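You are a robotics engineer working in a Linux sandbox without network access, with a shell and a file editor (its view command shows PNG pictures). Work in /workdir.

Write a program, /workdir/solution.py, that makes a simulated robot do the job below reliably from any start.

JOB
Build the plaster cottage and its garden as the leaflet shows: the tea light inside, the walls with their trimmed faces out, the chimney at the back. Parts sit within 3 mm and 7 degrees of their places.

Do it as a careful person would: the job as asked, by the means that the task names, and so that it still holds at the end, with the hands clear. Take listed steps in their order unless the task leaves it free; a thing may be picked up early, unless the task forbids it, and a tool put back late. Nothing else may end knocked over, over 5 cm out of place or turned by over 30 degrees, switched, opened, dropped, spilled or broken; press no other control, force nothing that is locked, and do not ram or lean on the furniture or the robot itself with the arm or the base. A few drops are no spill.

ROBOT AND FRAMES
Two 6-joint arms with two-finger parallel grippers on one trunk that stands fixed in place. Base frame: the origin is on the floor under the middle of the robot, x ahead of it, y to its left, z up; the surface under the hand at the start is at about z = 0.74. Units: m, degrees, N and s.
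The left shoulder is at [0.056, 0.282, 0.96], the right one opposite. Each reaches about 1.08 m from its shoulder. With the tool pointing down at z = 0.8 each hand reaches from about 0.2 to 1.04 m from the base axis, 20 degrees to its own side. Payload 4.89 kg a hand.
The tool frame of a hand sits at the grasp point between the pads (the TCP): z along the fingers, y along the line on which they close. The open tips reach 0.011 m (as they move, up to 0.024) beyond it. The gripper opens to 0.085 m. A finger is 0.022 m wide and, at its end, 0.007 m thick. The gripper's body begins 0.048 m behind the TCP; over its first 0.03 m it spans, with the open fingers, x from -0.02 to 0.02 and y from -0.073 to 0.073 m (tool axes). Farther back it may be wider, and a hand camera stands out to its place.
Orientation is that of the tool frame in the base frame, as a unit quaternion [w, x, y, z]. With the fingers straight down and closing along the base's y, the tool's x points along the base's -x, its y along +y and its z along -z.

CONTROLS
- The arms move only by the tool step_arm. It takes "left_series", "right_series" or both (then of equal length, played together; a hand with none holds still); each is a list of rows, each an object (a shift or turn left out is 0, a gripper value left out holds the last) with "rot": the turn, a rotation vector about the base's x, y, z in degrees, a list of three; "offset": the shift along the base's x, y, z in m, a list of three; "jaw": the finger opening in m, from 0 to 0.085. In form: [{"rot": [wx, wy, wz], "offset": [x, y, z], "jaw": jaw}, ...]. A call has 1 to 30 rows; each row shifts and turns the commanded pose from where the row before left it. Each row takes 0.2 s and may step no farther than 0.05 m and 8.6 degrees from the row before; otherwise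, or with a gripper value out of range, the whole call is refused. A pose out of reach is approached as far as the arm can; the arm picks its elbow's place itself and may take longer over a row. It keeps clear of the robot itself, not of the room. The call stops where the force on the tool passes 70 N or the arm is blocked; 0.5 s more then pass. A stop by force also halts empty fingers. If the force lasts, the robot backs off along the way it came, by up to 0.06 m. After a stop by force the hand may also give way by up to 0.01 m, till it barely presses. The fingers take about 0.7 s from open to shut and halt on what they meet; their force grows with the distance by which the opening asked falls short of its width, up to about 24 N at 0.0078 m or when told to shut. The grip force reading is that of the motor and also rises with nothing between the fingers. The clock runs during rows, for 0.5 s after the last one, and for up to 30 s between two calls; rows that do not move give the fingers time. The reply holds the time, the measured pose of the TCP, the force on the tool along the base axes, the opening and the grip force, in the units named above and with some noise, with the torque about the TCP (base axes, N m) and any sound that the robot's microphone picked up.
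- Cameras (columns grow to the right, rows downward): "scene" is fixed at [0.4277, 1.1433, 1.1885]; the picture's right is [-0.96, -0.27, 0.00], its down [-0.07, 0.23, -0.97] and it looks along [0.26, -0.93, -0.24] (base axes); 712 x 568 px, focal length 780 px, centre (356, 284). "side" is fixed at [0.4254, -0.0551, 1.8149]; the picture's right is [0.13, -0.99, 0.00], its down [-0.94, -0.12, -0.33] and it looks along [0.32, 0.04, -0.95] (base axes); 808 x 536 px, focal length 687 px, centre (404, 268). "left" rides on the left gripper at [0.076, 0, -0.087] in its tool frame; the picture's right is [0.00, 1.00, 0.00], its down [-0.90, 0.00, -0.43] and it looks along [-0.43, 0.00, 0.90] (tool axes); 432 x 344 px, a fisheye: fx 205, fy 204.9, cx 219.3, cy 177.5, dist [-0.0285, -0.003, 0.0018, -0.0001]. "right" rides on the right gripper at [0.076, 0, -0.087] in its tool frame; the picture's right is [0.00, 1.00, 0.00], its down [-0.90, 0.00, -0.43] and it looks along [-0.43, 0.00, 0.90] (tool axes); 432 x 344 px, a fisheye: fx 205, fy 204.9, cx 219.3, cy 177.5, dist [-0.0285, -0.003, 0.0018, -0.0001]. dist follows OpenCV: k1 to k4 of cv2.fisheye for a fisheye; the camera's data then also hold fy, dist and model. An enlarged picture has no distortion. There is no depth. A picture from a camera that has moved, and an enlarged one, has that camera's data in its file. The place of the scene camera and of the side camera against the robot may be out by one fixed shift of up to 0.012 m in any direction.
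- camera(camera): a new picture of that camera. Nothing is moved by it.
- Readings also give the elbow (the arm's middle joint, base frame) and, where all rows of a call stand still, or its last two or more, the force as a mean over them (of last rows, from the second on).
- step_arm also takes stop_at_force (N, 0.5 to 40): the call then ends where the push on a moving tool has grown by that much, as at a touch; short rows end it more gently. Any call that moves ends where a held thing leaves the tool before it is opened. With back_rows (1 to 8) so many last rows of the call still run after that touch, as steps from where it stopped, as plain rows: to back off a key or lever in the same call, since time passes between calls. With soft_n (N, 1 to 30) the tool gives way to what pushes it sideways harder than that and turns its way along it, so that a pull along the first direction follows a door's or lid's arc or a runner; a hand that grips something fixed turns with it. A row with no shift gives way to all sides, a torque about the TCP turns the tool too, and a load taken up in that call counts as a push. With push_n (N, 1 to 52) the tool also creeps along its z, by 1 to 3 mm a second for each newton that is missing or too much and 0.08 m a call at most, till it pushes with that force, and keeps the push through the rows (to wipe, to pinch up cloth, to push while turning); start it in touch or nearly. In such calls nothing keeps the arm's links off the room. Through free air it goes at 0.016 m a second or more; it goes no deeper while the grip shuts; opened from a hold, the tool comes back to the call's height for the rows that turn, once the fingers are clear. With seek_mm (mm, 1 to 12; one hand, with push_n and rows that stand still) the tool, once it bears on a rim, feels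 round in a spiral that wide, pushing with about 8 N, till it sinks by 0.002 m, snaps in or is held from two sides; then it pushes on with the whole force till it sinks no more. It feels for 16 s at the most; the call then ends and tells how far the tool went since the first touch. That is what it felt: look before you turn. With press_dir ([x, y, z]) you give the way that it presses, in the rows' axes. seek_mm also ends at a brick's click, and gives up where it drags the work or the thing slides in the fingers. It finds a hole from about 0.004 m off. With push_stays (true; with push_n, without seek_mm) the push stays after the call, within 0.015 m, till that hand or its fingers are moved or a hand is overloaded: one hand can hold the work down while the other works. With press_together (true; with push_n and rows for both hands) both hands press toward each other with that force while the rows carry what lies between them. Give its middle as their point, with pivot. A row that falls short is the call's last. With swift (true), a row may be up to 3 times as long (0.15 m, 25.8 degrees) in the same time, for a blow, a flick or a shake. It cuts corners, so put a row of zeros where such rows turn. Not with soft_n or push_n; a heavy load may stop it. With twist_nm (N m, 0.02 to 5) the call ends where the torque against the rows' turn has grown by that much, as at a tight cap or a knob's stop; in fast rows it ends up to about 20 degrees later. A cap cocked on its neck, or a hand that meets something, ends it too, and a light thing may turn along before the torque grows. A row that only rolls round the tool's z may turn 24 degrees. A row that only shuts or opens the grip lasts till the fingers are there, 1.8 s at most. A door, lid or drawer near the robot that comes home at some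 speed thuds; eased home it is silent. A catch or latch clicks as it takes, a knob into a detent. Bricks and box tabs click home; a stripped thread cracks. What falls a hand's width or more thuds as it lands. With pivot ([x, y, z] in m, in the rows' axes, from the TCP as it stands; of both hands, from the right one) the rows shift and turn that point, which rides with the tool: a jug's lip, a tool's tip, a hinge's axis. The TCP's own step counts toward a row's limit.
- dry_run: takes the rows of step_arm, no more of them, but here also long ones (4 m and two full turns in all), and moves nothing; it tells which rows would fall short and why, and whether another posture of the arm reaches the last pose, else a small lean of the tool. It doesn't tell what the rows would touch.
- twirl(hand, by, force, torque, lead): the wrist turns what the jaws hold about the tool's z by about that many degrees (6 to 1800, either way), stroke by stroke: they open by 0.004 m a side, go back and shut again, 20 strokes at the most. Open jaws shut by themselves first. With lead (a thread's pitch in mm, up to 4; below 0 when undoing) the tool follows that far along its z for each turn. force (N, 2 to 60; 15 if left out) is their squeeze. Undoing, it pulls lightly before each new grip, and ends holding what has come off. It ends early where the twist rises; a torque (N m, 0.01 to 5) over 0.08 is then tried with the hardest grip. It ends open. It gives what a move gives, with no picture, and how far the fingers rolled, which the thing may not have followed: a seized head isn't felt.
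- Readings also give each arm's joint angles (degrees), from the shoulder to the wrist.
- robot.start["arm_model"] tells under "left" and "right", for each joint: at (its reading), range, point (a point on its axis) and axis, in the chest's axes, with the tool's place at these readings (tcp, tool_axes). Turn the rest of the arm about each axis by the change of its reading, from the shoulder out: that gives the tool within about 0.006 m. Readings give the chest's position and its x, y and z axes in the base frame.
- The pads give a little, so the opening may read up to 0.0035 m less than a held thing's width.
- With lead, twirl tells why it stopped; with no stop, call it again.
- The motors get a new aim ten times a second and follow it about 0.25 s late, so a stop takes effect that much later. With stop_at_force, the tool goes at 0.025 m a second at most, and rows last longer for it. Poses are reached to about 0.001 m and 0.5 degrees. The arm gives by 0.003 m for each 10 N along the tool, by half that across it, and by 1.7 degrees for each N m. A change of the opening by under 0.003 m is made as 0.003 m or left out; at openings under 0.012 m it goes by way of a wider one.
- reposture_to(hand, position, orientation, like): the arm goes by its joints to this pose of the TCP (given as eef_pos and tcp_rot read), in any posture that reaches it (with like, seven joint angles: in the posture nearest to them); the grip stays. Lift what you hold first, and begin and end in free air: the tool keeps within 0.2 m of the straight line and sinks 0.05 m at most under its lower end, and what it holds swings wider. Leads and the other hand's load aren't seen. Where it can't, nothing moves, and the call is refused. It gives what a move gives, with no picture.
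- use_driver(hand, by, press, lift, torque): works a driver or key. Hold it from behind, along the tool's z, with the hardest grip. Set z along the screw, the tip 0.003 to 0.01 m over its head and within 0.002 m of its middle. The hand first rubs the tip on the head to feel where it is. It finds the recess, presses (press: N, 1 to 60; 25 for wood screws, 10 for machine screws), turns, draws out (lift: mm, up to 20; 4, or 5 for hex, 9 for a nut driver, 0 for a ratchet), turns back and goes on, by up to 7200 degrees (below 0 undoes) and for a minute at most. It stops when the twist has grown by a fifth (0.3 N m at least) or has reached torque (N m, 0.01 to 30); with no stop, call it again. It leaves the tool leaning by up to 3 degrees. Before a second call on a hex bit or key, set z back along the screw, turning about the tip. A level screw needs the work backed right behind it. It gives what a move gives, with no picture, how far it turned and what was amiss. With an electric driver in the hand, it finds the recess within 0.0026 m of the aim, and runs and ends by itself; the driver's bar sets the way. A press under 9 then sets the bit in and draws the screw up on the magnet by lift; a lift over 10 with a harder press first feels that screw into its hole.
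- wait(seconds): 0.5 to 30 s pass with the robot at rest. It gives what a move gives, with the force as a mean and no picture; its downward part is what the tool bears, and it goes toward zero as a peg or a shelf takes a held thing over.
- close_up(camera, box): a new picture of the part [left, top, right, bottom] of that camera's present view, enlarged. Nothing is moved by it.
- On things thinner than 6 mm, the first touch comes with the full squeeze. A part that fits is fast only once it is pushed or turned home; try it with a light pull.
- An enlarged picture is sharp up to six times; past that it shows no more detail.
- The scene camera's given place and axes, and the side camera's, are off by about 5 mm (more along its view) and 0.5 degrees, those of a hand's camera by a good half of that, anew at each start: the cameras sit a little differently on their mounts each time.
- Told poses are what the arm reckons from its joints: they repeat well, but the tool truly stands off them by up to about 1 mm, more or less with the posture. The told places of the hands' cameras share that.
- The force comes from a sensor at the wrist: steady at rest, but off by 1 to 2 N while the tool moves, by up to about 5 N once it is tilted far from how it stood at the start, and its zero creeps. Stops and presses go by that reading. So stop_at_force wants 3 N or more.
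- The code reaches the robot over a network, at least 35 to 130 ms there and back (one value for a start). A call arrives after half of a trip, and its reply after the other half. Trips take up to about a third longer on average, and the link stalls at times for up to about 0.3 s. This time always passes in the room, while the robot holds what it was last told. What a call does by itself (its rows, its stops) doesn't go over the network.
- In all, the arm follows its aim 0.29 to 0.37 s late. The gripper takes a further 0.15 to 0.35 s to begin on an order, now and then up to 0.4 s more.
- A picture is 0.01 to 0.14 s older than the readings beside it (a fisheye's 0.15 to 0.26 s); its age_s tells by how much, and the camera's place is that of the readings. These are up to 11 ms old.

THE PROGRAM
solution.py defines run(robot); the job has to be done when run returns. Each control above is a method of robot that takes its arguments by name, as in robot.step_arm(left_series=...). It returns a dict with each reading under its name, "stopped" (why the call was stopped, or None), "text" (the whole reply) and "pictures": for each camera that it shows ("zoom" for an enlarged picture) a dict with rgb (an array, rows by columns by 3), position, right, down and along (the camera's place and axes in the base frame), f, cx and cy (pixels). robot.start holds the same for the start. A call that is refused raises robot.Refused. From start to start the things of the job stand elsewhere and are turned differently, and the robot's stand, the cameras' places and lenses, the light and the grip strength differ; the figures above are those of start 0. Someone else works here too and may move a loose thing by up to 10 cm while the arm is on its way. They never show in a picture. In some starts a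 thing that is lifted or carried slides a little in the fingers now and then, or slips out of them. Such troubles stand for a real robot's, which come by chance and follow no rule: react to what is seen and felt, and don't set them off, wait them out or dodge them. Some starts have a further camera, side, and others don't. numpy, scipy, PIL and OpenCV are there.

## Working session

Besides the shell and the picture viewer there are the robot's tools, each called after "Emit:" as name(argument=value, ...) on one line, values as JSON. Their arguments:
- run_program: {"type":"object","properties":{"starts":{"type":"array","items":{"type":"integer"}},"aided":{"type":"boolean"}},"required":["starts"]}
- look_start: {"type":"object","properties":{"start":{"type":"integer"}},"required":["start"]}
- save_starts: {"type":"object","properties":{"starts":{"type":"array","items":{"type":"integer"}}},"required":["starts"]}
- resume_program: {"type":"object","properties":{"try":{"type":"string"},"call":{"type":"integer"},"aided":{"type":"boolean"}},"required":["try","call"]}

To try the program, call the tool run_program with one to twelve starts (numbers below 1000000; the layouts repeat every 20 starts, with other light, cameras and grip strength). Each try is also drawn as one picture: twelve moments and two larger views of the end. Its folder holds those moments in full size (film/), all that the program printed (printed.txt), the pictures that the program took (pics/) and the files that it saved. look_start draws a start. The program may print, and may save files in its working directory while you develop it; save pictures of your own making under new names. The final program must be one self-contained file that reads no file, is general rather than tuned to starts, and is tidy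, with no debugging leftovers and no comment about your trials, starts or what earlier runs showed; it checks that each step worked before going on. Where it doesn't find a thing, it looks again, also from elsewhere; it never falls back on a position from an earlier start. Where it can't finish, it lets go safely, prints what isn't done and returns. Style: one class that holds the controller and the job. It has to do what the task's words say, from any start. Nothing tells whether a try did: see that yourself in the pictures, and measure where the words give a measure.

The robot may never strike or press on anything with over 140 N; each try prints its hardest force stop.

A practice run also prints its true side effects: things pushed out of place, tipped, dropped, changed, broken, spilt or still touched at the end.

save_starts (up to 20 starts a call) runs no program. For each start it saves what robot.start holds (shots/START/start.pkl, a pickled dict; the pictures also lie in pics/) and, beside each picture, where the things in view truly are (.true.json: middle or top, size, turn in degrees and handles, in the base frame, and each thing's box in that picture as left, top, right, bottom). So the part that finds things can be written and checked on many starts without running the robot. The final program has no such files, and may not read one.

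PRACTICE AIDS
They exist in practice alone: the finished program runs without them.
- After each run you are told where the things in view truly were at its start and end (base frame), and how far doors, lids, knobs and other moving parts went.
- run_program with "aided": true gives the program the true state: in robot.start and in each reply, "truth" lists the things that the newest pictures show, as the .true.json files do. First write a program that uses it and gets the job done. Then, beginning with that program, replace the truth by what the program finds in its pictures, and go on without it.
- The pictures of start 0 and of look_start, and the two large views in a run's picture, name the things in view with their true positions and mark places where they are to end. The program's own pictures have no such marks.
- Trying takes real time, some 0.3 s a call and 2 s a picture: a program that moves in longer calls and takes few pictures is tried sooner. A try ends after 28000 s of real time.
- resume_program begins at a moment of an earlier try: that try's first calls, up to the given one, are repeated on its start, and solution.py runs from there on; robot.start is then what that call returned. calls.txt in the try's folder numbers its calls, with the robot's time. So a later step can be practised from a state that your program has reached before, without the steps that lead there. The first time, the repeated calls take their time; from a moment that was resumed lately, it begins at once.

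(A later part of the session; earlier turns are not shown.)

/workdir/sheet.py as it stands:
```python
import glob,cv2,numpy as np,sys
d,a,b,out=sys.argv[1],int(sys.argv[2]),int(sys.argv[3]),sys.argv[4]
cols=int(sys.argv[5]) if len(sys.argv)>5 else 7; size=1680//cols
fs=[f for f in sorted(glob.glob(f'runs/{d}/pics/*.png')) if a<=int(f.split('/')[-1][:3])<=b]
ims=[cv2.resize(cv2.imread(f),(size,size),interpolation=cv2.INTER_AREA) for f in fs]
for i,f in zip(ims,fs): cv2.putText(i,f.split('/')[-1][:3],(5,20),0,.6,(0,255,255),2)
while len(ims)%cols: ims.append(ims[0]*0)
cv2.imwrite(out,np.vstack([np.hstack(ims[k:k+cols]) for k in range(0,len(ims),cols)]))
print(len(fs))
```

View /workdir/m.png

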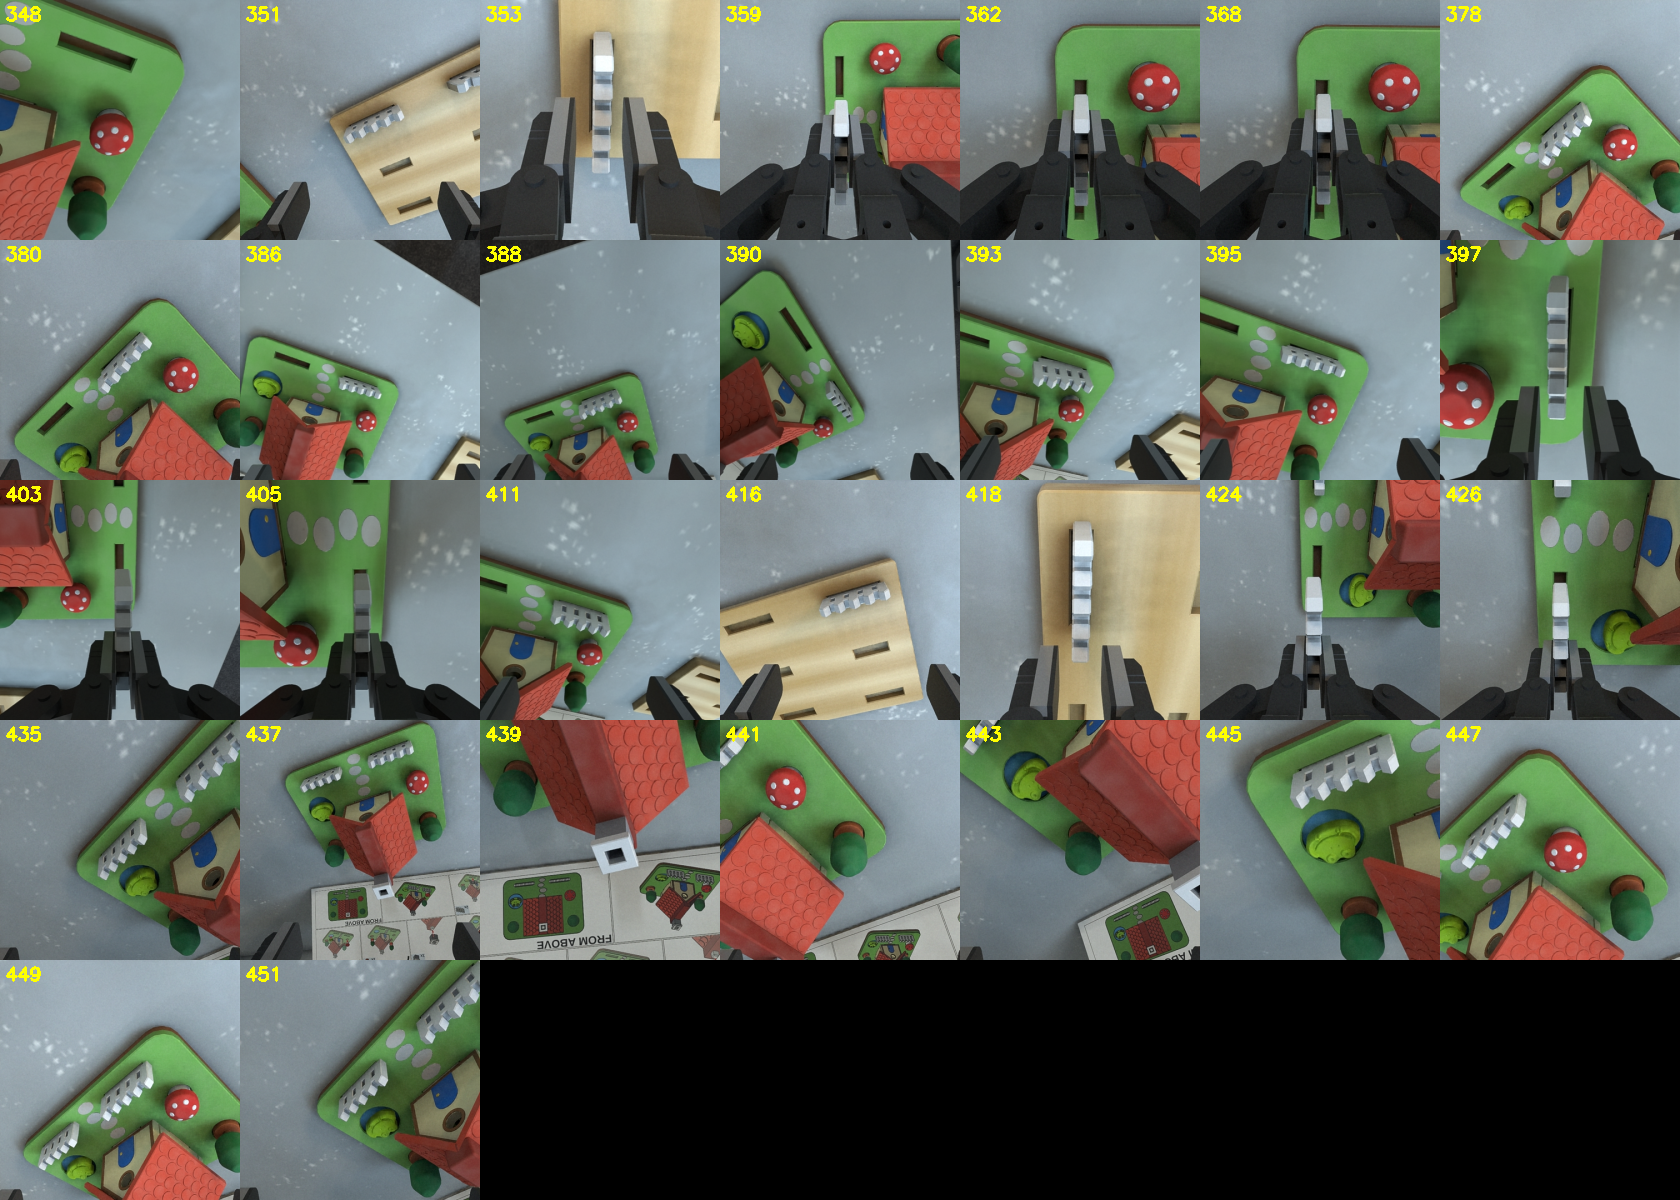

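View /workdir/m2.png

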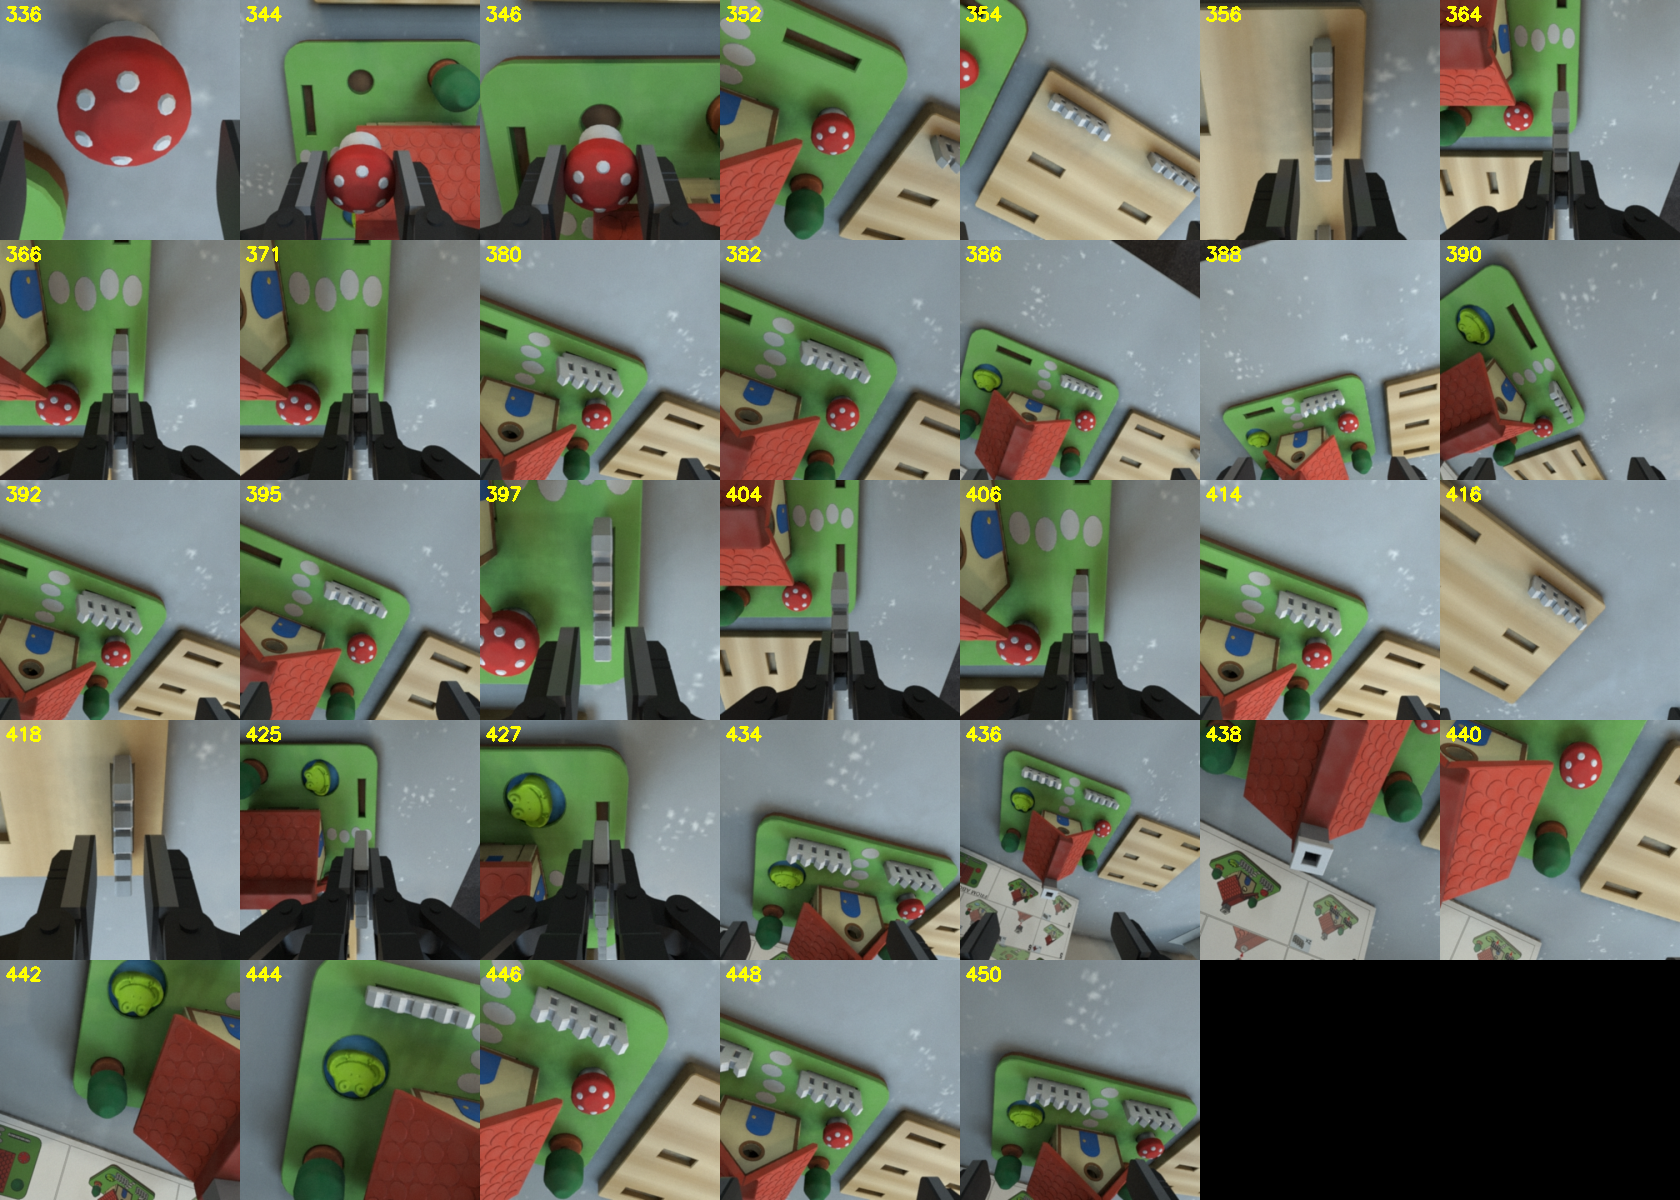

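View /workdir/m3.png

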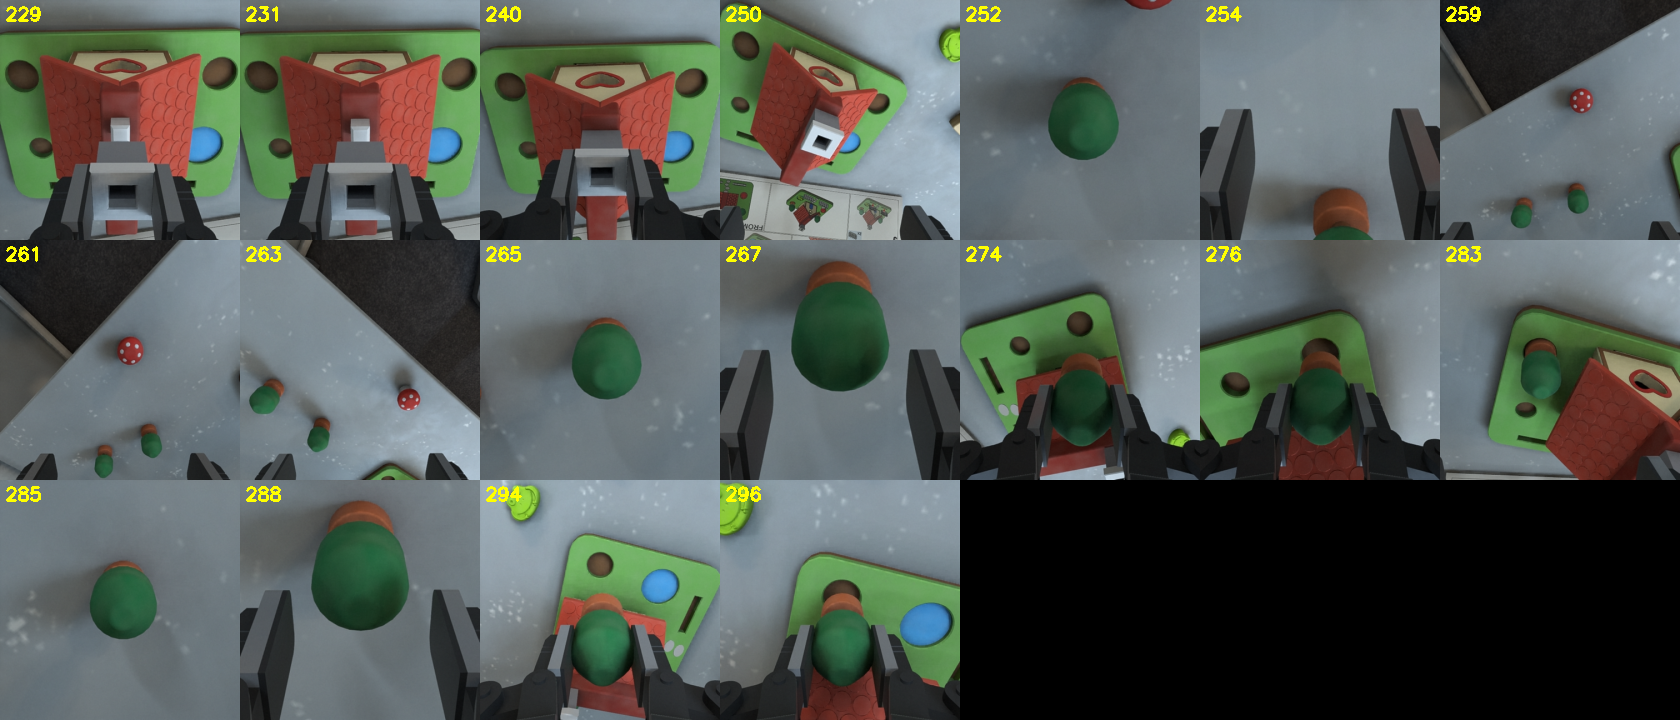

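```bash
cd /workdir && python3 sheet.py 056_start172 165 260 m.png; python3 sheet.py 056_start172 300 380 m2.png; python3 sheet.py 056_start174 255 330 m3.png
```

```text
23
21
19
```

View /workdir/m.png

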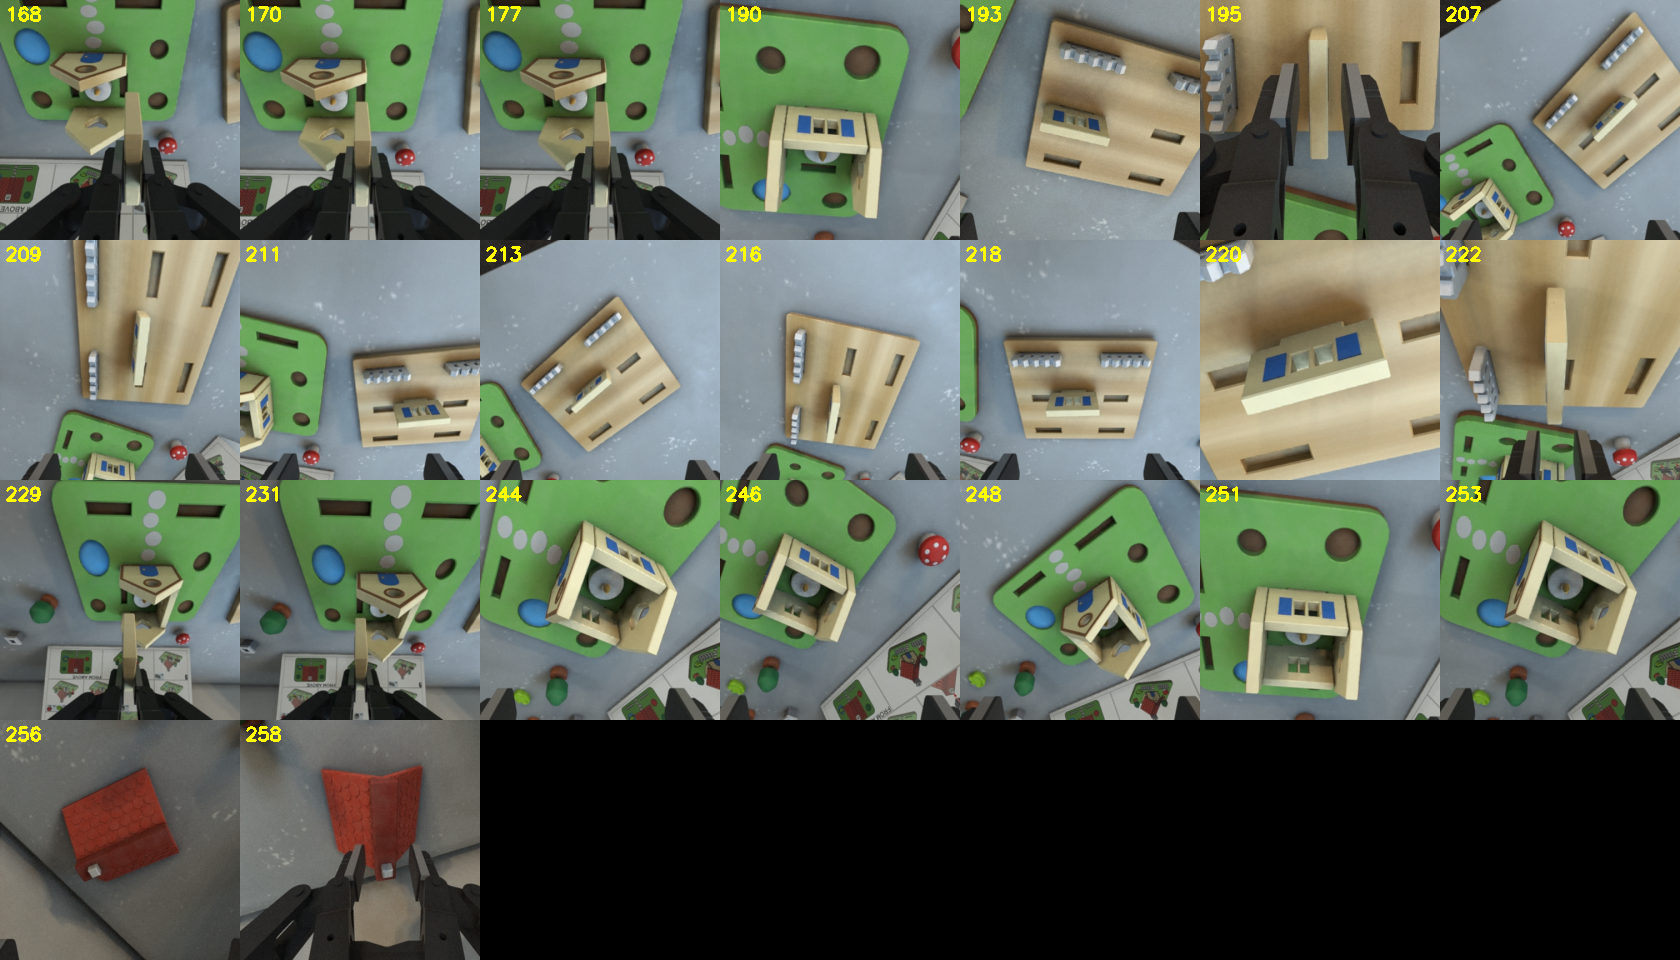

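View /workdir/m2.png

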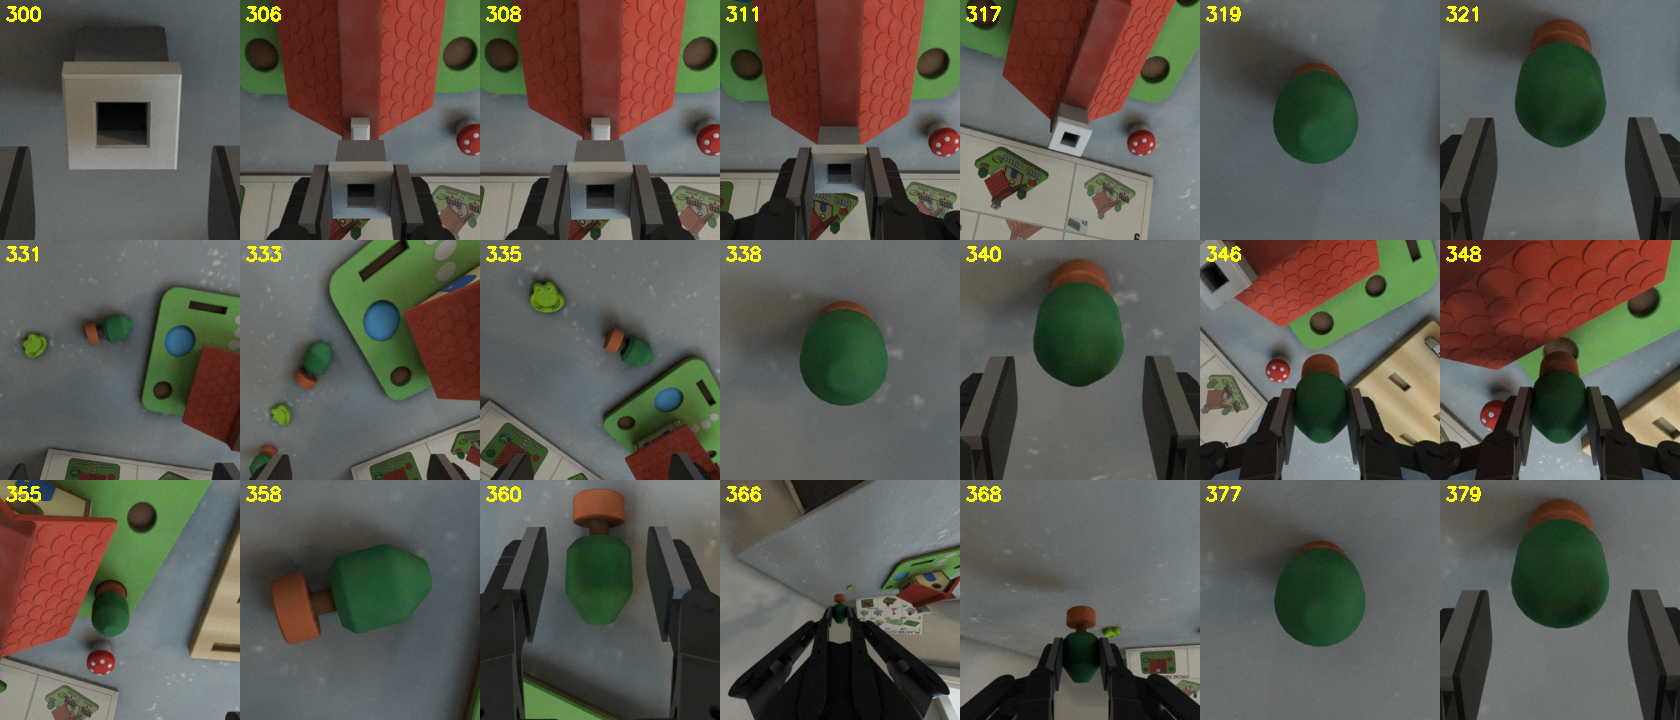

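View /workdir/m3.png

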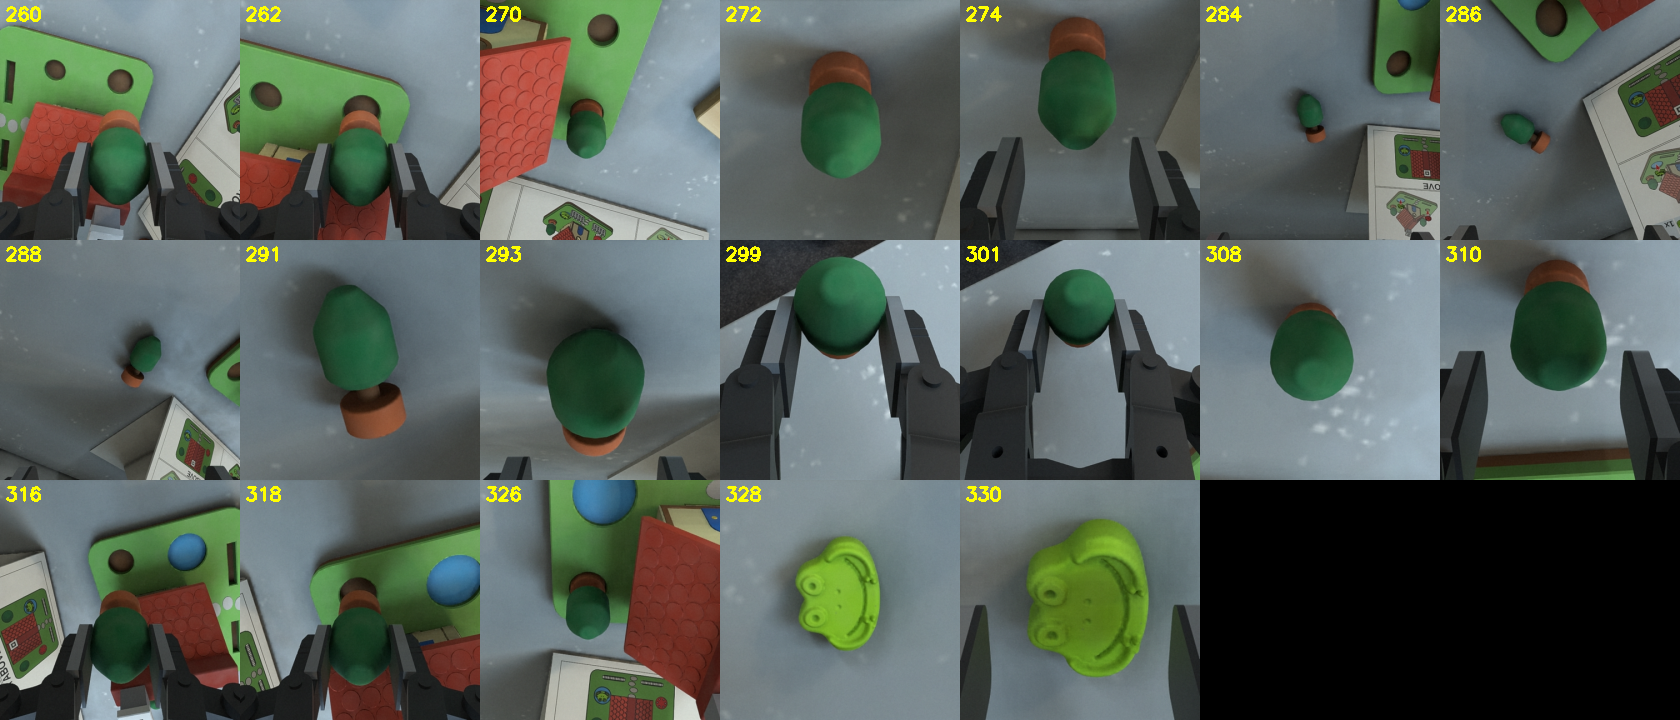

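```bash
cd /workdir && cat src/a_geom.py src/e_arm.py src/f_plan.py
```

```text
"""Builds the plaster cottage and its garden with two arms and their hand cameras.

Every thing is a small solid model. Colours say roughly where it stands and its edges say exactly
where. For each part a planner picks a hand and a grip that reach both ends of the move clear of
everything else, by way of a resting place where no single grip does.
"""
from functools import lru_cache
from itertools import permutations, product, takewhile
from types import SimpleNamespace as Record

import cv2
import numpy as np
from numpy.lib.stride_tricks import sliding_window_view
from scipy.spatial import ConvexHull
from scipy.spatial.transform import Rotation

MM = 0.001
DEG = np.pi / 180
X, Y, UP = np.eye(3)
HANDS = ("right", "left")


# ---------------------------------------------------------------- poses (4 x 4 matrices)

def pose(position=(0, 0, 0), turn=(0, 0, 0)):
    result = np.eye(4)
    result[:3, :3] = Rotation.from_rotvec(np.array(turn, float)).as_matrix()
    result[:3, 3] = position
    return result


def upright(x, y, z, yaw=0.0):
    return pose((x, y, z), (0, 0, yaw))


def invert(frame):
    return np.linalg.inv(frame)


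def carry(frame, points):
    return np.asarray(points) @ frame[:3, :3].T + frame[:3, 3]


def shifted(frame, offset):
    return pose(offset) @ frame


def turn_between(first, second):
    """Rotation vector, in outer axes, that takes the first pose to the second."""
    return Rotation.from_matrix(second[:3, :3] @ first[:3, :3].T).as_rotvec()


def blend(first, second, share):
    result = pose(turn=turn_between(first, second) * share) @ first
    result[:3, 3] = first[:3, 3] + (second - first)[:3, 3] * share
    return result


def heading(frame):
    return np.arctan2(frame[1, 0], frame[0, 0])


def tilt_of(frame):
    return np.arccos(np.clip(frame[2, 2], -1, 1))


def way_up(tool):
    """The steepest way that leaves what lies between the pads untouched."""
    return unit(UP - tool[:3, 1] * tool[2, 1])


def wrap(angle, period=2 * np.pi):
    return (angle + period / 2) % period - period / 2


def length(vectors):
    return np.linalg.norm(vectors, axis=-1)


def unit(vectors):
    return vectors / np.maximum(length(vectors), 1e-12)[..., None]


def pointing_down(yaw=0.0, lean=0.0):
    """Tool axes with the camera toward the robot at yaw 0; lean swings the fingers away from the camera."""
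    return pose(turn=(0, 0, yaw)) @ pose(turn=(0, np.pi - lean, 0))


# ---------------------------------------------------------------- solid models (drawn in mm, kept in m)

def box(xs, ys, zs):
    return np.array(list(product(xs, ys, zs)), float)


def slab(outline, ys):
    return np.array([(x, y, z) for x, z in outline for y in ys], float)


def post(outline, zs):
    return np.array([(x, y, z) for x, y in outline for z in zs], float)


def oval(x, y, rx, ry=None, count=32):
    angles = np.arange(count) * 2 * np.pi / count
    return np.c_[x + rx * np.cos(angles), y + (ry or rx) * np.sin(angles)]


def oblong(x, y, half_x, half_y, corner=0.0):
    signs = [(1, 1), (-1, 1), (-1, -1), (1, -1)]
    steps = np.linspace(0, np.pi / 2, 7) if corner else [0.0]
    return np.array([(x + sx * (half_x - corner) + corner * np.cos(k * np.pi / 2 + a),
                      y + sy * (half_y - corner) + corner * np.sin(k * np.pi / 2 + a))
                     for k, (sx, sy) in enumerate(signs) for a in steps])


def lathe(profile):
    return np.vstack([post(oval(0, 0, radius), [z]) for radius, z in profile])


def ring_edges(points, normal):
    """Edges (from, to, normal, normal, only as an outline) of a flat painted figure."""
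    return [(a, b, normal, normal, False) for a, b in zip(points, np.roll(points, -1, axis=0))]


def hull_planes(points):
    """Rows (normal, offset) of the faces of a convex piece; negative values are inside."""
    return np.unique(np.round(ConvexHull(points).equations, 6), axis=0)


def outside(planes, points):
    """Roughly how far points lie outside a convex piece."""
    return (points @ planes[:, :3].T + planes[:, 3]).max(axis=-1)


def hull_edges(points):
    hull = ConvexHull(points)
    edges = []
    for face, (corners, neighbours) in enumerate(zip(hull.simplices, hull.neighbors)):
        for k, other in enumerate(neighbours):
            first, second = hull.equations[face, :3], hull.equations[other, :3]
            if other > face and first @ second < np.cos(DEG):
                a, b = points[np.delete(corners, k)]
                edges.append((a, b, first, second, first @ second > np.cos(40 * DEG)))
    return edges


def sample_edges(edges, spacing):
    """Rows (point, direction, normal, normal, only as an outline) spread along the edges."""
    rows = []
    for a, b, first, second, outline_only in edges:
        a, b = np.array(a, float), np.array(b, float)
        count = max(1, round(length(b - a) / spacing))
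        rows += [np.r_[a + (b - a) * (k + 0.5) / count, unit(b - a), first, second, outline_only] for k in range(count)]
    return np.array(rows).reshape(-1, 13)


def sample_faces(points, count):
    """Rows (point, normal) spread over the surface of a convex piece."""
    hull = ConvexHull(points)
    corners = points[hull.simplices]
    areas = length(np.cross(corners[:, 1] - corners[:, 0], corners[:, 2] - corners[:, 0]))
    faces = np.searchsorted(np.cumsum(areas) / areas.sum(), (np.arange(count) + 0.5) / count)
    shares = np.random.default_rng(0).dirichlet((1, 1, 1), count)
    return np.c_[np.einsum("nk,nkd->nd", shares, corners[faces]), hull.equations[faces, :3]]


def spots(points, normal):
    return np.c_[points, np.tile(normal, (len(points), 1))]


def make_solid(pieces):
    """The faces of convex pieces, with a ball round each."""
    centres = np.array([(piece.min(axis=0) + piece.max(axis=0)) / 2 for piece in pieces])
    return Record(planes=[hull_planes(piece) for piece in pieces], centres=centres,
                  radii=np.array([length(piece - centre).max() for piece, centre in zip(pieces, centres)]))


def make_shape(pieces, spacing, colours=(), painted=(), drawn=(), bulk=(), rounded=False):
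    """A model of convex pieces.

    colours names the colour of the first pieces, painted adds (colour, spots) and drawn further edges;
    the pieces in bulk take up room but lend no edges, and a rounded thing shows only its outline.
    """
    planes = [hull_planes(piece) for piece in pieces]

    def on_the_surface(rows, index):
        for other, faces in enumerate(planes):
            if other != index:
                rows = rows[outside(faces, rows[:, :3]) > 0.05]
        return rows

    edges = np.vstack([on_the_surface(sample_edges(hull_edges(piece), spacing), k) for k, piece in enumerate(pieces)]
                      + [sample_edges(drawn, spacing)])
    marks = {}
    for k, colour in enumerate(colours):
        marks.setdefault(colour, []).append(on_the_surface(sample_faces(pieces[k], 160), k))
    for colour, rows in painted:
        marks.setdefault(colour, []).append(rows)
    pieces = [piece * MM for piece in (*pieces, *bulk)]
    corners = np.vstack(pieces)
    middle = (corners.min(axis=0) + corners.max(axis=0)) / 2
    return Record(points=edges[:, :3] * MM, directions=edges[:, 3:6], first=edges[:, 6:9], second=edges[:, 9:12],
                  outline_only=(edges[:, 12] > 0) | rounded, pieces=pieces, solid=make_solid(pieces),
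                  marks={colour: np.vstack(rows) * [MM, MM, MM, 1, 1, 1] for colour, rows in marks.items()},
                  corners=corners, middle=middle, radius=length(corners - middle).max())


# ---------------------------------------------------------------- the arms and the room around them

SHOULDERS = {"right": np.array([0.06, -0.42, 0.96]), "left": np.array([0.06, 0.42, 0.96])}
UPPER_ARM, FOREARM, WRIST_ASIDE, WRIST_AHEAD, HAND_LENGTH = 0.425, 0.392, 0.134, 0.1, 0.242
LINK_RADIUS, MOST_ROLL, MOST_TILT, LEAST_SPARE = 0.06, 168 * DEG, 56 * DEG, 5 * MM
ROW_SHIFT, ROW_TURN, ROWS_A_CALL = 0.045, 8.2 * DEG, 30


def wrist_axes(hand, positions, along):
    """The wrist's centre, the axis that leads to it, and the normal of the arm's plane toward the outside."""
    side = np.sign(SHOULDERS[hand][1])
    wrist = positions - HAND_LENGTH * along
    out = wrist - SHOULDERS[hand]
    bearing = np.arctan2(out[..., 1], out[..., 0]) + side * np.arcsin(np.minimum(WRIST_ASIDE / length(out[..., :2]), 1))
    across = np.stack([-np.sin(bearing), np.cos(bearing), np.zeros_like(bearing)], axis=-1)
    return wrist, unit(np.cross(along, across)), side * across


def posture(hand, tools):
    """For tool poses: the reach to spare, the last joint's roll, the tool's tilt and points along the links."""
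    along, facing = tools[..., :3, 2], -tools[..., :3, 0]
    wrist, ahead, outward = wrist_axes(hand, tools[..., :3, 3], along)
    bend = wrist - WRIST_AHEAD * ahead
    end = bend + WRIST_ASIDE * outward
    span = length(end - SHOULDERS[hand])[..., None]
    way = (end - SHOULDERS[hand]) / span
    foot = np.minimum((span ** 2 + UPPER_ARM ** 2 - FOREARM ** 2) / (2 * span), UPPER_ARM)
    elbow = SHOULDERS[hand] + foot * way + np.sqrt(UPPER_ARM ** 2 - foot ** 2) * unit(UP - way * way[..., 2:])
    return Record(spare=UPPER_ARM + FOREARM - span[..., 0], tilt=np.arccos(np.clip(-along[..., 2], -1, 1)),
                  roll=np.arctan2((facing * np.cross(along, ahead)).sum(axis=-1), (facing * ahead).sum(axis=-1)),
                  links=np.stack([wrist, bend, end, (2 * end + elbow) / 3, (end + 2 * elbow) / 3, elbow], axis=-2))


def strain(hand, tools):
    """How awkward tool poses are for the arm; endless where it can't take them."""
    arm = posture(hand, tools)
    cost = (arm.tilt / (22 * DEG)) ** 2 + (0.015 / np.maximum(arm.spare, 1e-6)) ** 2 + (arm.roll / (170 * DEG)) ** 2
    return np.where((arm.spare > LEAST_SPARE) & (np.abs(arm.roll) < MOST_ROLL) & (arm.tilt < MOST_TILT), cost, np.inf)


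def within_reach(hand, tool, spare=0.015):
    """The pose, drawn level toward the shoulder as far as the arm needs."""
    inward = unit((SHOULDERS[hand] - tool[:3, 3]) * [1, 1, 0]) * 3 * MM
    for _ in range(120):
        if posture(hand, tool).spare >= spare:
            break
        tool = shifted(tool, inward)
    return tool


def between(hand, start, end, step=ROW_SHIFT):
    """Poses on a straight line, a row apart, that roll the way round which the last joint allows."""
    rolls = posture(hand, np.array([start, end])).roll
    count = max(1, int(np.ceil(length(end[:3, 3] - start[:3, 3]) / step)))
    while True:
        shares = np.linspace(0, 1, count + 1)[:, None]
        positions, along = (start[:3, k] + shares * (end[:3, k] - start[:3, k]) for k in (3, 2))
        along, roll = unit(along), rolls[0] + shares * (rolls[1] - rolls[0])
        ahead = wrist_axes(hand, positions, along)[1]
        facing = np.cos(roll) * ahead + np.sin(roll) * np.cross(along, ahead)
        tools = np.tile(np.eye(4), (count + 1, 1, 1))
        tools[:, :3] = np.stack([-facing, np.cross(facing, along), along, positions], axis=-1)
        widest = Rotation.from_matrix(tools[1:, :3, :3] @ tools[:-1, :3, :3].transpose(0, 2, 1)).magnitude().max()
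        if widest <= ROW_TURN:
            return list(tools[1:])
        count = max(count + 1, int(count * widest / ROW_TURN))


def make_obstacle(corners):
    """A convex piece together with all that lies under it, so that the way up from a clear pose is clear too."""
    corners = np.vstack([corners, corners * [1, 1, 0]])
    return Record(planes=hull_planes(corners), low=corners.min(axis=0), high=corners.max(axis=0))


def clearance(points, obstacles, limit):
    """The least distance between points and obstacles, up to the limit."""
    least, low, high = limit, points.min(axis=0) - limit, points.max(axis=0) + limit
    for obstacle in obstacles:
        if (obstacle.low < high).all() and (obstacle.high > low).all():
            near = points[((points > obstacle.low - limit) & (points < obstacle.high + limit)).all(axis=1)]
            least = min(least, outside(obstacle.planes, near).min(initial=limit))
    return least


def room_for(hand, tools, skin, obstacles, limit=0.03):
    """The least clearance of the arm's links and of points that ride on the tool, over all these poses."""
    tools = np.reshape(tools, (-1, 4, 4))
    points = skin @ tools[:, :3, :3].transpose(0, 2, 1) + tools[:, None, :3, 3]
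    links = posture(hand, tools).links.reshape(-1, 3)
    return min(clearance(points.reshape(-1, 3), obstacles, limit),
               clearance(links, obstacles, limit + LINK_RADIUS) - LINK_RADIUS)


def aimed_at(target, yaw, tilt, distance, off_axis=16 * DEG):
    """The tool pose whose camera sees the target from that distance, along a ray tilted from the vertical."""
    tool = pointing_down(yaw, tilt - off_axis)
    ray = np.array([-np.sin(off_axis), 0, np.cos(off_axis)])
    return shifted(tool, target - carry(tool, CAMERA_PLACE + distance * ray))


# ---------------------------------------------------------------- choosing grips

# Ways to take each kind: the point between the pads (mm), the turn of the line on which they close (degrees from y),
# the width, how far the tips reach past the point and how far the pads may sit to one side (mm), and a handicap.
GABLE_GRIPS = [((0, 0, 66), 0, 10, 14, 0, 0), ((20, 0, 56), 0, 10, 12, 0, 0.4), ((-20, 0, 56), 0, 10, 12, 0, 0.4)]
GRIPS = {
    "door gable": GABLE_GRIPS,
    "heart gable": GABLE_GRIPS,
    "wall": [((0, 0, 42), 0, 10, 11, 0, 0), ((16, 0, 44), 0, 10, 11, 0, 0.4), ((-16, 0, 44), 0, 10, 11, 0, 0.4)],
    "fence": [((0, 0, 26), 0, 8, 10, 0, 0), ((13, 0, 26), 0, 8, 10, 0, 0.4), ((-13, 0, 26), 0, 8, 10, 0, 0.4),
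              ((0, 0, 26), 90, 61, 8, 3, 2)],
    "roof": [((0, 0, 64), 90, 22, 8, 4, 0), ((0, 18, 64), 90, 22, 8, 4, 1), ((0, -18, 64), 90, 22, 8, 4, 1)],
    "chimney": [((0, 0, 25), 0, 24.8, 8, 4, 0)],
    "light": [((0, 0, 14.5), 0, 35.5, 4.5, 6, 0)],
    "tree": [((0, 0, 42), 0, 32, 8, 5, 0)],
    "toadstool": [((0, 0, 24), 0, 32, 7, 5, 0)],
    "frog": [((0, 2.75, 6.5), 0, 28, 3, 2, 0), ((0, 0, 6.5), 90, 38.2, 3, 6.5, 1.5)],
}
# Further ways to take a fallen part: the height of the point on it, the line on which the pads close, the width.
LOW_GRIPS = {"door gable": [(42, X, 80)], "heart gable": [(42, X, 80)], "wall": [(30, X, 68), (28, UP, 56)],
             "fence": [(22, X, 61), (19.5, UP, 39)], "roof": [], "chimney": [(25, X, 24.8)], "light": [(11, X, 35.5)],
             "tree": [(40, X, 32)], "toadstool": [(24, X, 32)], "frog": [(5, X, 38.2)]}
LOW_DEPTHS, MOST_CANT = (1, 2, 3.2, 6), 20 * DEG
LEANS = (0, *(sign * lean for lean in (5, 10, 16, 22, 28, 35, 42, 50) for sign in (1, -1)))
# A roof that no square grip reaches is fetched nearer with the pads canted on its ridge.
CANTS = {"roof": (0, 6, -6, 11, -11, 16, -16)}
PLAY, LEAST_ROOM, HOVER = 9 * MM, 1.2 * MM, 60 * MM
CHANGE_OF_HANDS, FAILED_BEFORE, RELAY = 0.4, 1.5, 5.0
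# For each sort of seat: how far over it a part begins to enter, under which height it is surely in, how widely the
# hand may feel round for it (mm), and how many plain touches come first, since a spiral can twist a panel in the grip.
FITS = {"round": (8, 5.5, 4, 0), "panel": (8, 5.5, 3, 9), "fence": (8, 5.5, 3, 1), "chimney": (9, 6.5, 4, 0),
        "roof": (14, 6, 0, 0), "frog": (4, 10, 0, 0), "table": (8, 20, 0, 0)}


def make_spot(support, seat, sort, place=None):
    entry, home, seek, touches = FITS.get(sort, FITS["panel" if period(sort) else "round"])
    return Record(support=support, seat=seat, place=place, entry=entry * MM, home=home * MM, seek=seek, touches=touches)


def symmetries(kind):
    return [upright(0, 0, 0, yaw) for yaw in np.arange(0, 359 * DEG, period(kind) or 15 * DEG)]


@lru_cache(maxsize=None)
def usual_grips(kind):
    """Every grip that suits a standing part of a kind, with the tool's pose in the part's axes."""
    own = [make_obstacle(piece + UP) for piece in SHAPES[kind].pieces]
    grips = []
    for (point, axis, width, depth, aside, handicap), cant in product(GRIPS[kind], CANTS.get(kind, [0])):
        point, width, depth = np.array(point) * MM, (width + abs(cant) * 0.15) * MM, depth * MM
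        opening = width + PLAY + abs(cant) * 0.35 * MM
        yaws = (axis, axis + 180) if period(kind) > np.pi else (axis,)
        for yaw, lean, side in product(yaws, LEANS, [0] if cant else {0, aside, -aside}):
            tool = upright(*point, yaw * DEG) @ pose(turn=(cant * DEG, 0, 0)) @ pointing_down(0, lean * DEG)
            tool = tool @ pose((side * MM, 0, depth - tip_reach(width)))
            too_low = max(0.0, point[2] - depth - carry(tool, gripper(width).skin)[:, 2].min() - abs(cant) * 0.3 * MM)
            tool = shifted(tool, UP * too_low)
            skin = carry(shifted(tool, UP), gripper(opening).skin)
            if too_low < 0.4 * depth and clearance(skin, own, 0.01) > LEAST_ROOM:
                cost = handicap + 0.3 * bool(side) + 2 * too_low / depth + abs(cant)
                grips += [Record(tool=turn @ tool, width=width, opening=opening, handicap=cost, canted=bool(cant))
                          for turn in symmetries(kind)]
    return grips


def grips_for(kind, frame):
    """The usual grips, and for a fallen part those from above with the pads' lowest corner a little under the point."""
    grips = list(usual_grips(kind))
    if tilt_of(frame) <= STANDING:
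        return grips
    for (height, axis, width), sign, lean, depth in product(LOW_GRIPS[kind], (1, -1), LEANS, LOW_DEPTHS):
        across, width = frame[:3, :3] @ axis * sign, width * MM
        yaw, cant = np.arctan2(-across[0], across[1]), np.arcsin(across[2])
        point = upright(*carry(frame, UP * height * MM), yaw) @ pose(turn=X * cant)
        tool = pointing_down(0, lean * DEG)
        pad = carry(tool, gripper_pieces(width)[0])
        lowest = pad[:, 2].min()
        tool = shifted(tool, (-pad[pad[:, 2] < lowest + 8 * MM, 0].mean(), 0, -lowest - depth * MM))
        tool, opening = invert(frame) @ point @ tool, min(width + PLAY, WIDEST)
        skin = carry(tool, gripper(opening).skin)
        if all(outside(planes, skin).min() > LEAST_ROOM for planes in SHAPES[kind].solid.planes):
            handicap = 2 / depth + 2 * (tilt_of(frame) < LEANING)
            grips.append(Record(tool=tool, width=width, opening=opening, handicap=handicap, canted=False))
    return grips


def crowding(scene, hand, frame, grip):
    """The cost of the tight fit among the scene's obstacles when the part is gripped at this pose."""
    tool = frame @ grip.tool
    key = (hand, grip.opening, (np.round(tool, 4) + 0.0).tobytes())
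    if key not in scene.known:
        skin = np.vstack([gripper(grip.width).skin, gripper(grip.opening).skin])
        room = room_for(hand, tool, skin, scene.obstacles, 0.015)
        scene.known[key] = (3 * MM / room) ** 2 if room > LEAST_ROOM else np.inf
    return scene.known[key]


def best_move(scene, start, spots, limit, grips=None, hands=HANDS):
    """The cheapest hand, grip and spot for taking the part from start, if any costs less than the limit."""
    grips, best = grips or grips_for(scene.kind, start), None
    grips = [grip for grip in grips
             if abs((start @ grip.tool)[2, 1]) < np.sin(MOST_CANT) and not (grip.canted and spots[0].place)]
    if not grips:
        return None
    seats = [(spot, spot.seat @ turn) for spot in spots for turn in symmetries(scene.kind)]
    frames = np.array([start] + [spot.support.pose @ seat for spot, seat in seats])
    tools = frames[:, None] @ np.array([grip.tool for grip in grips])
    usable = (np.abs(tools[..., 2, 1]) < np.sin(MOST_CANT)) & (tools[..., 2, 2] < -np.cos(MOST_TILT))
    usable &= usable[0]
    failures = [sum(np.allclose(grip.tool, other.tool, atol=0.25) for other in scene.failed) for grip in grips]
    handicaps = FAILED_BEFORE * np.array(failures) + [grip.handicap for grip in grips]
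    for hand in hands:
        strains = np.full(usable.shape, np.inf)
        strains[usable] = np.maximum(strain(hand, tools[usable]), strain(hand, shifted(tools[usable], UP * HOVER)) / 2)
        bounds = strains[0] + strains[1:] + handicaps + CHANGE_OF_HANDS * (hand != scene.hand)
        for j, k in zip(*np.unravel_index(np.argsort(bounds, axis=None), bounds.shape)):
            if not bounds[j, k] < limit:
                break
            cost = bounds[j, k] + crowding(scene, hand, start, grips[k])
            if cost < limit:
                cost += crowding(scene, hand, frames[j + 1], grips[k])
            if cost < limit:
                best, limit = Record(hand=hand, grip=grips[k], spot=seats[j][0], seat=seats[j][1], cost=cost), cost
    return best


def first_move(scene, start, goals, rests):
    """The move to one of the goals, or to one of the resting spots where two moves are much easier than one."""
    best, grips = best_move(scene, start, goals, np.inf), grips_for(scene.kind, start)
    limit = (best.cost if best else 200) - RELAY
    for rest in rests if limit > 0 else ():
        first = best_move(scene, start, [rest], limit, grips)
        second = first and best_move(scene, rest.support.pose @ first.seat, goals, limit - first.cost)
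        if second:
            best, limit = first, first.cost + second.cost
            best.cost = limit + RELAY
    return best
```

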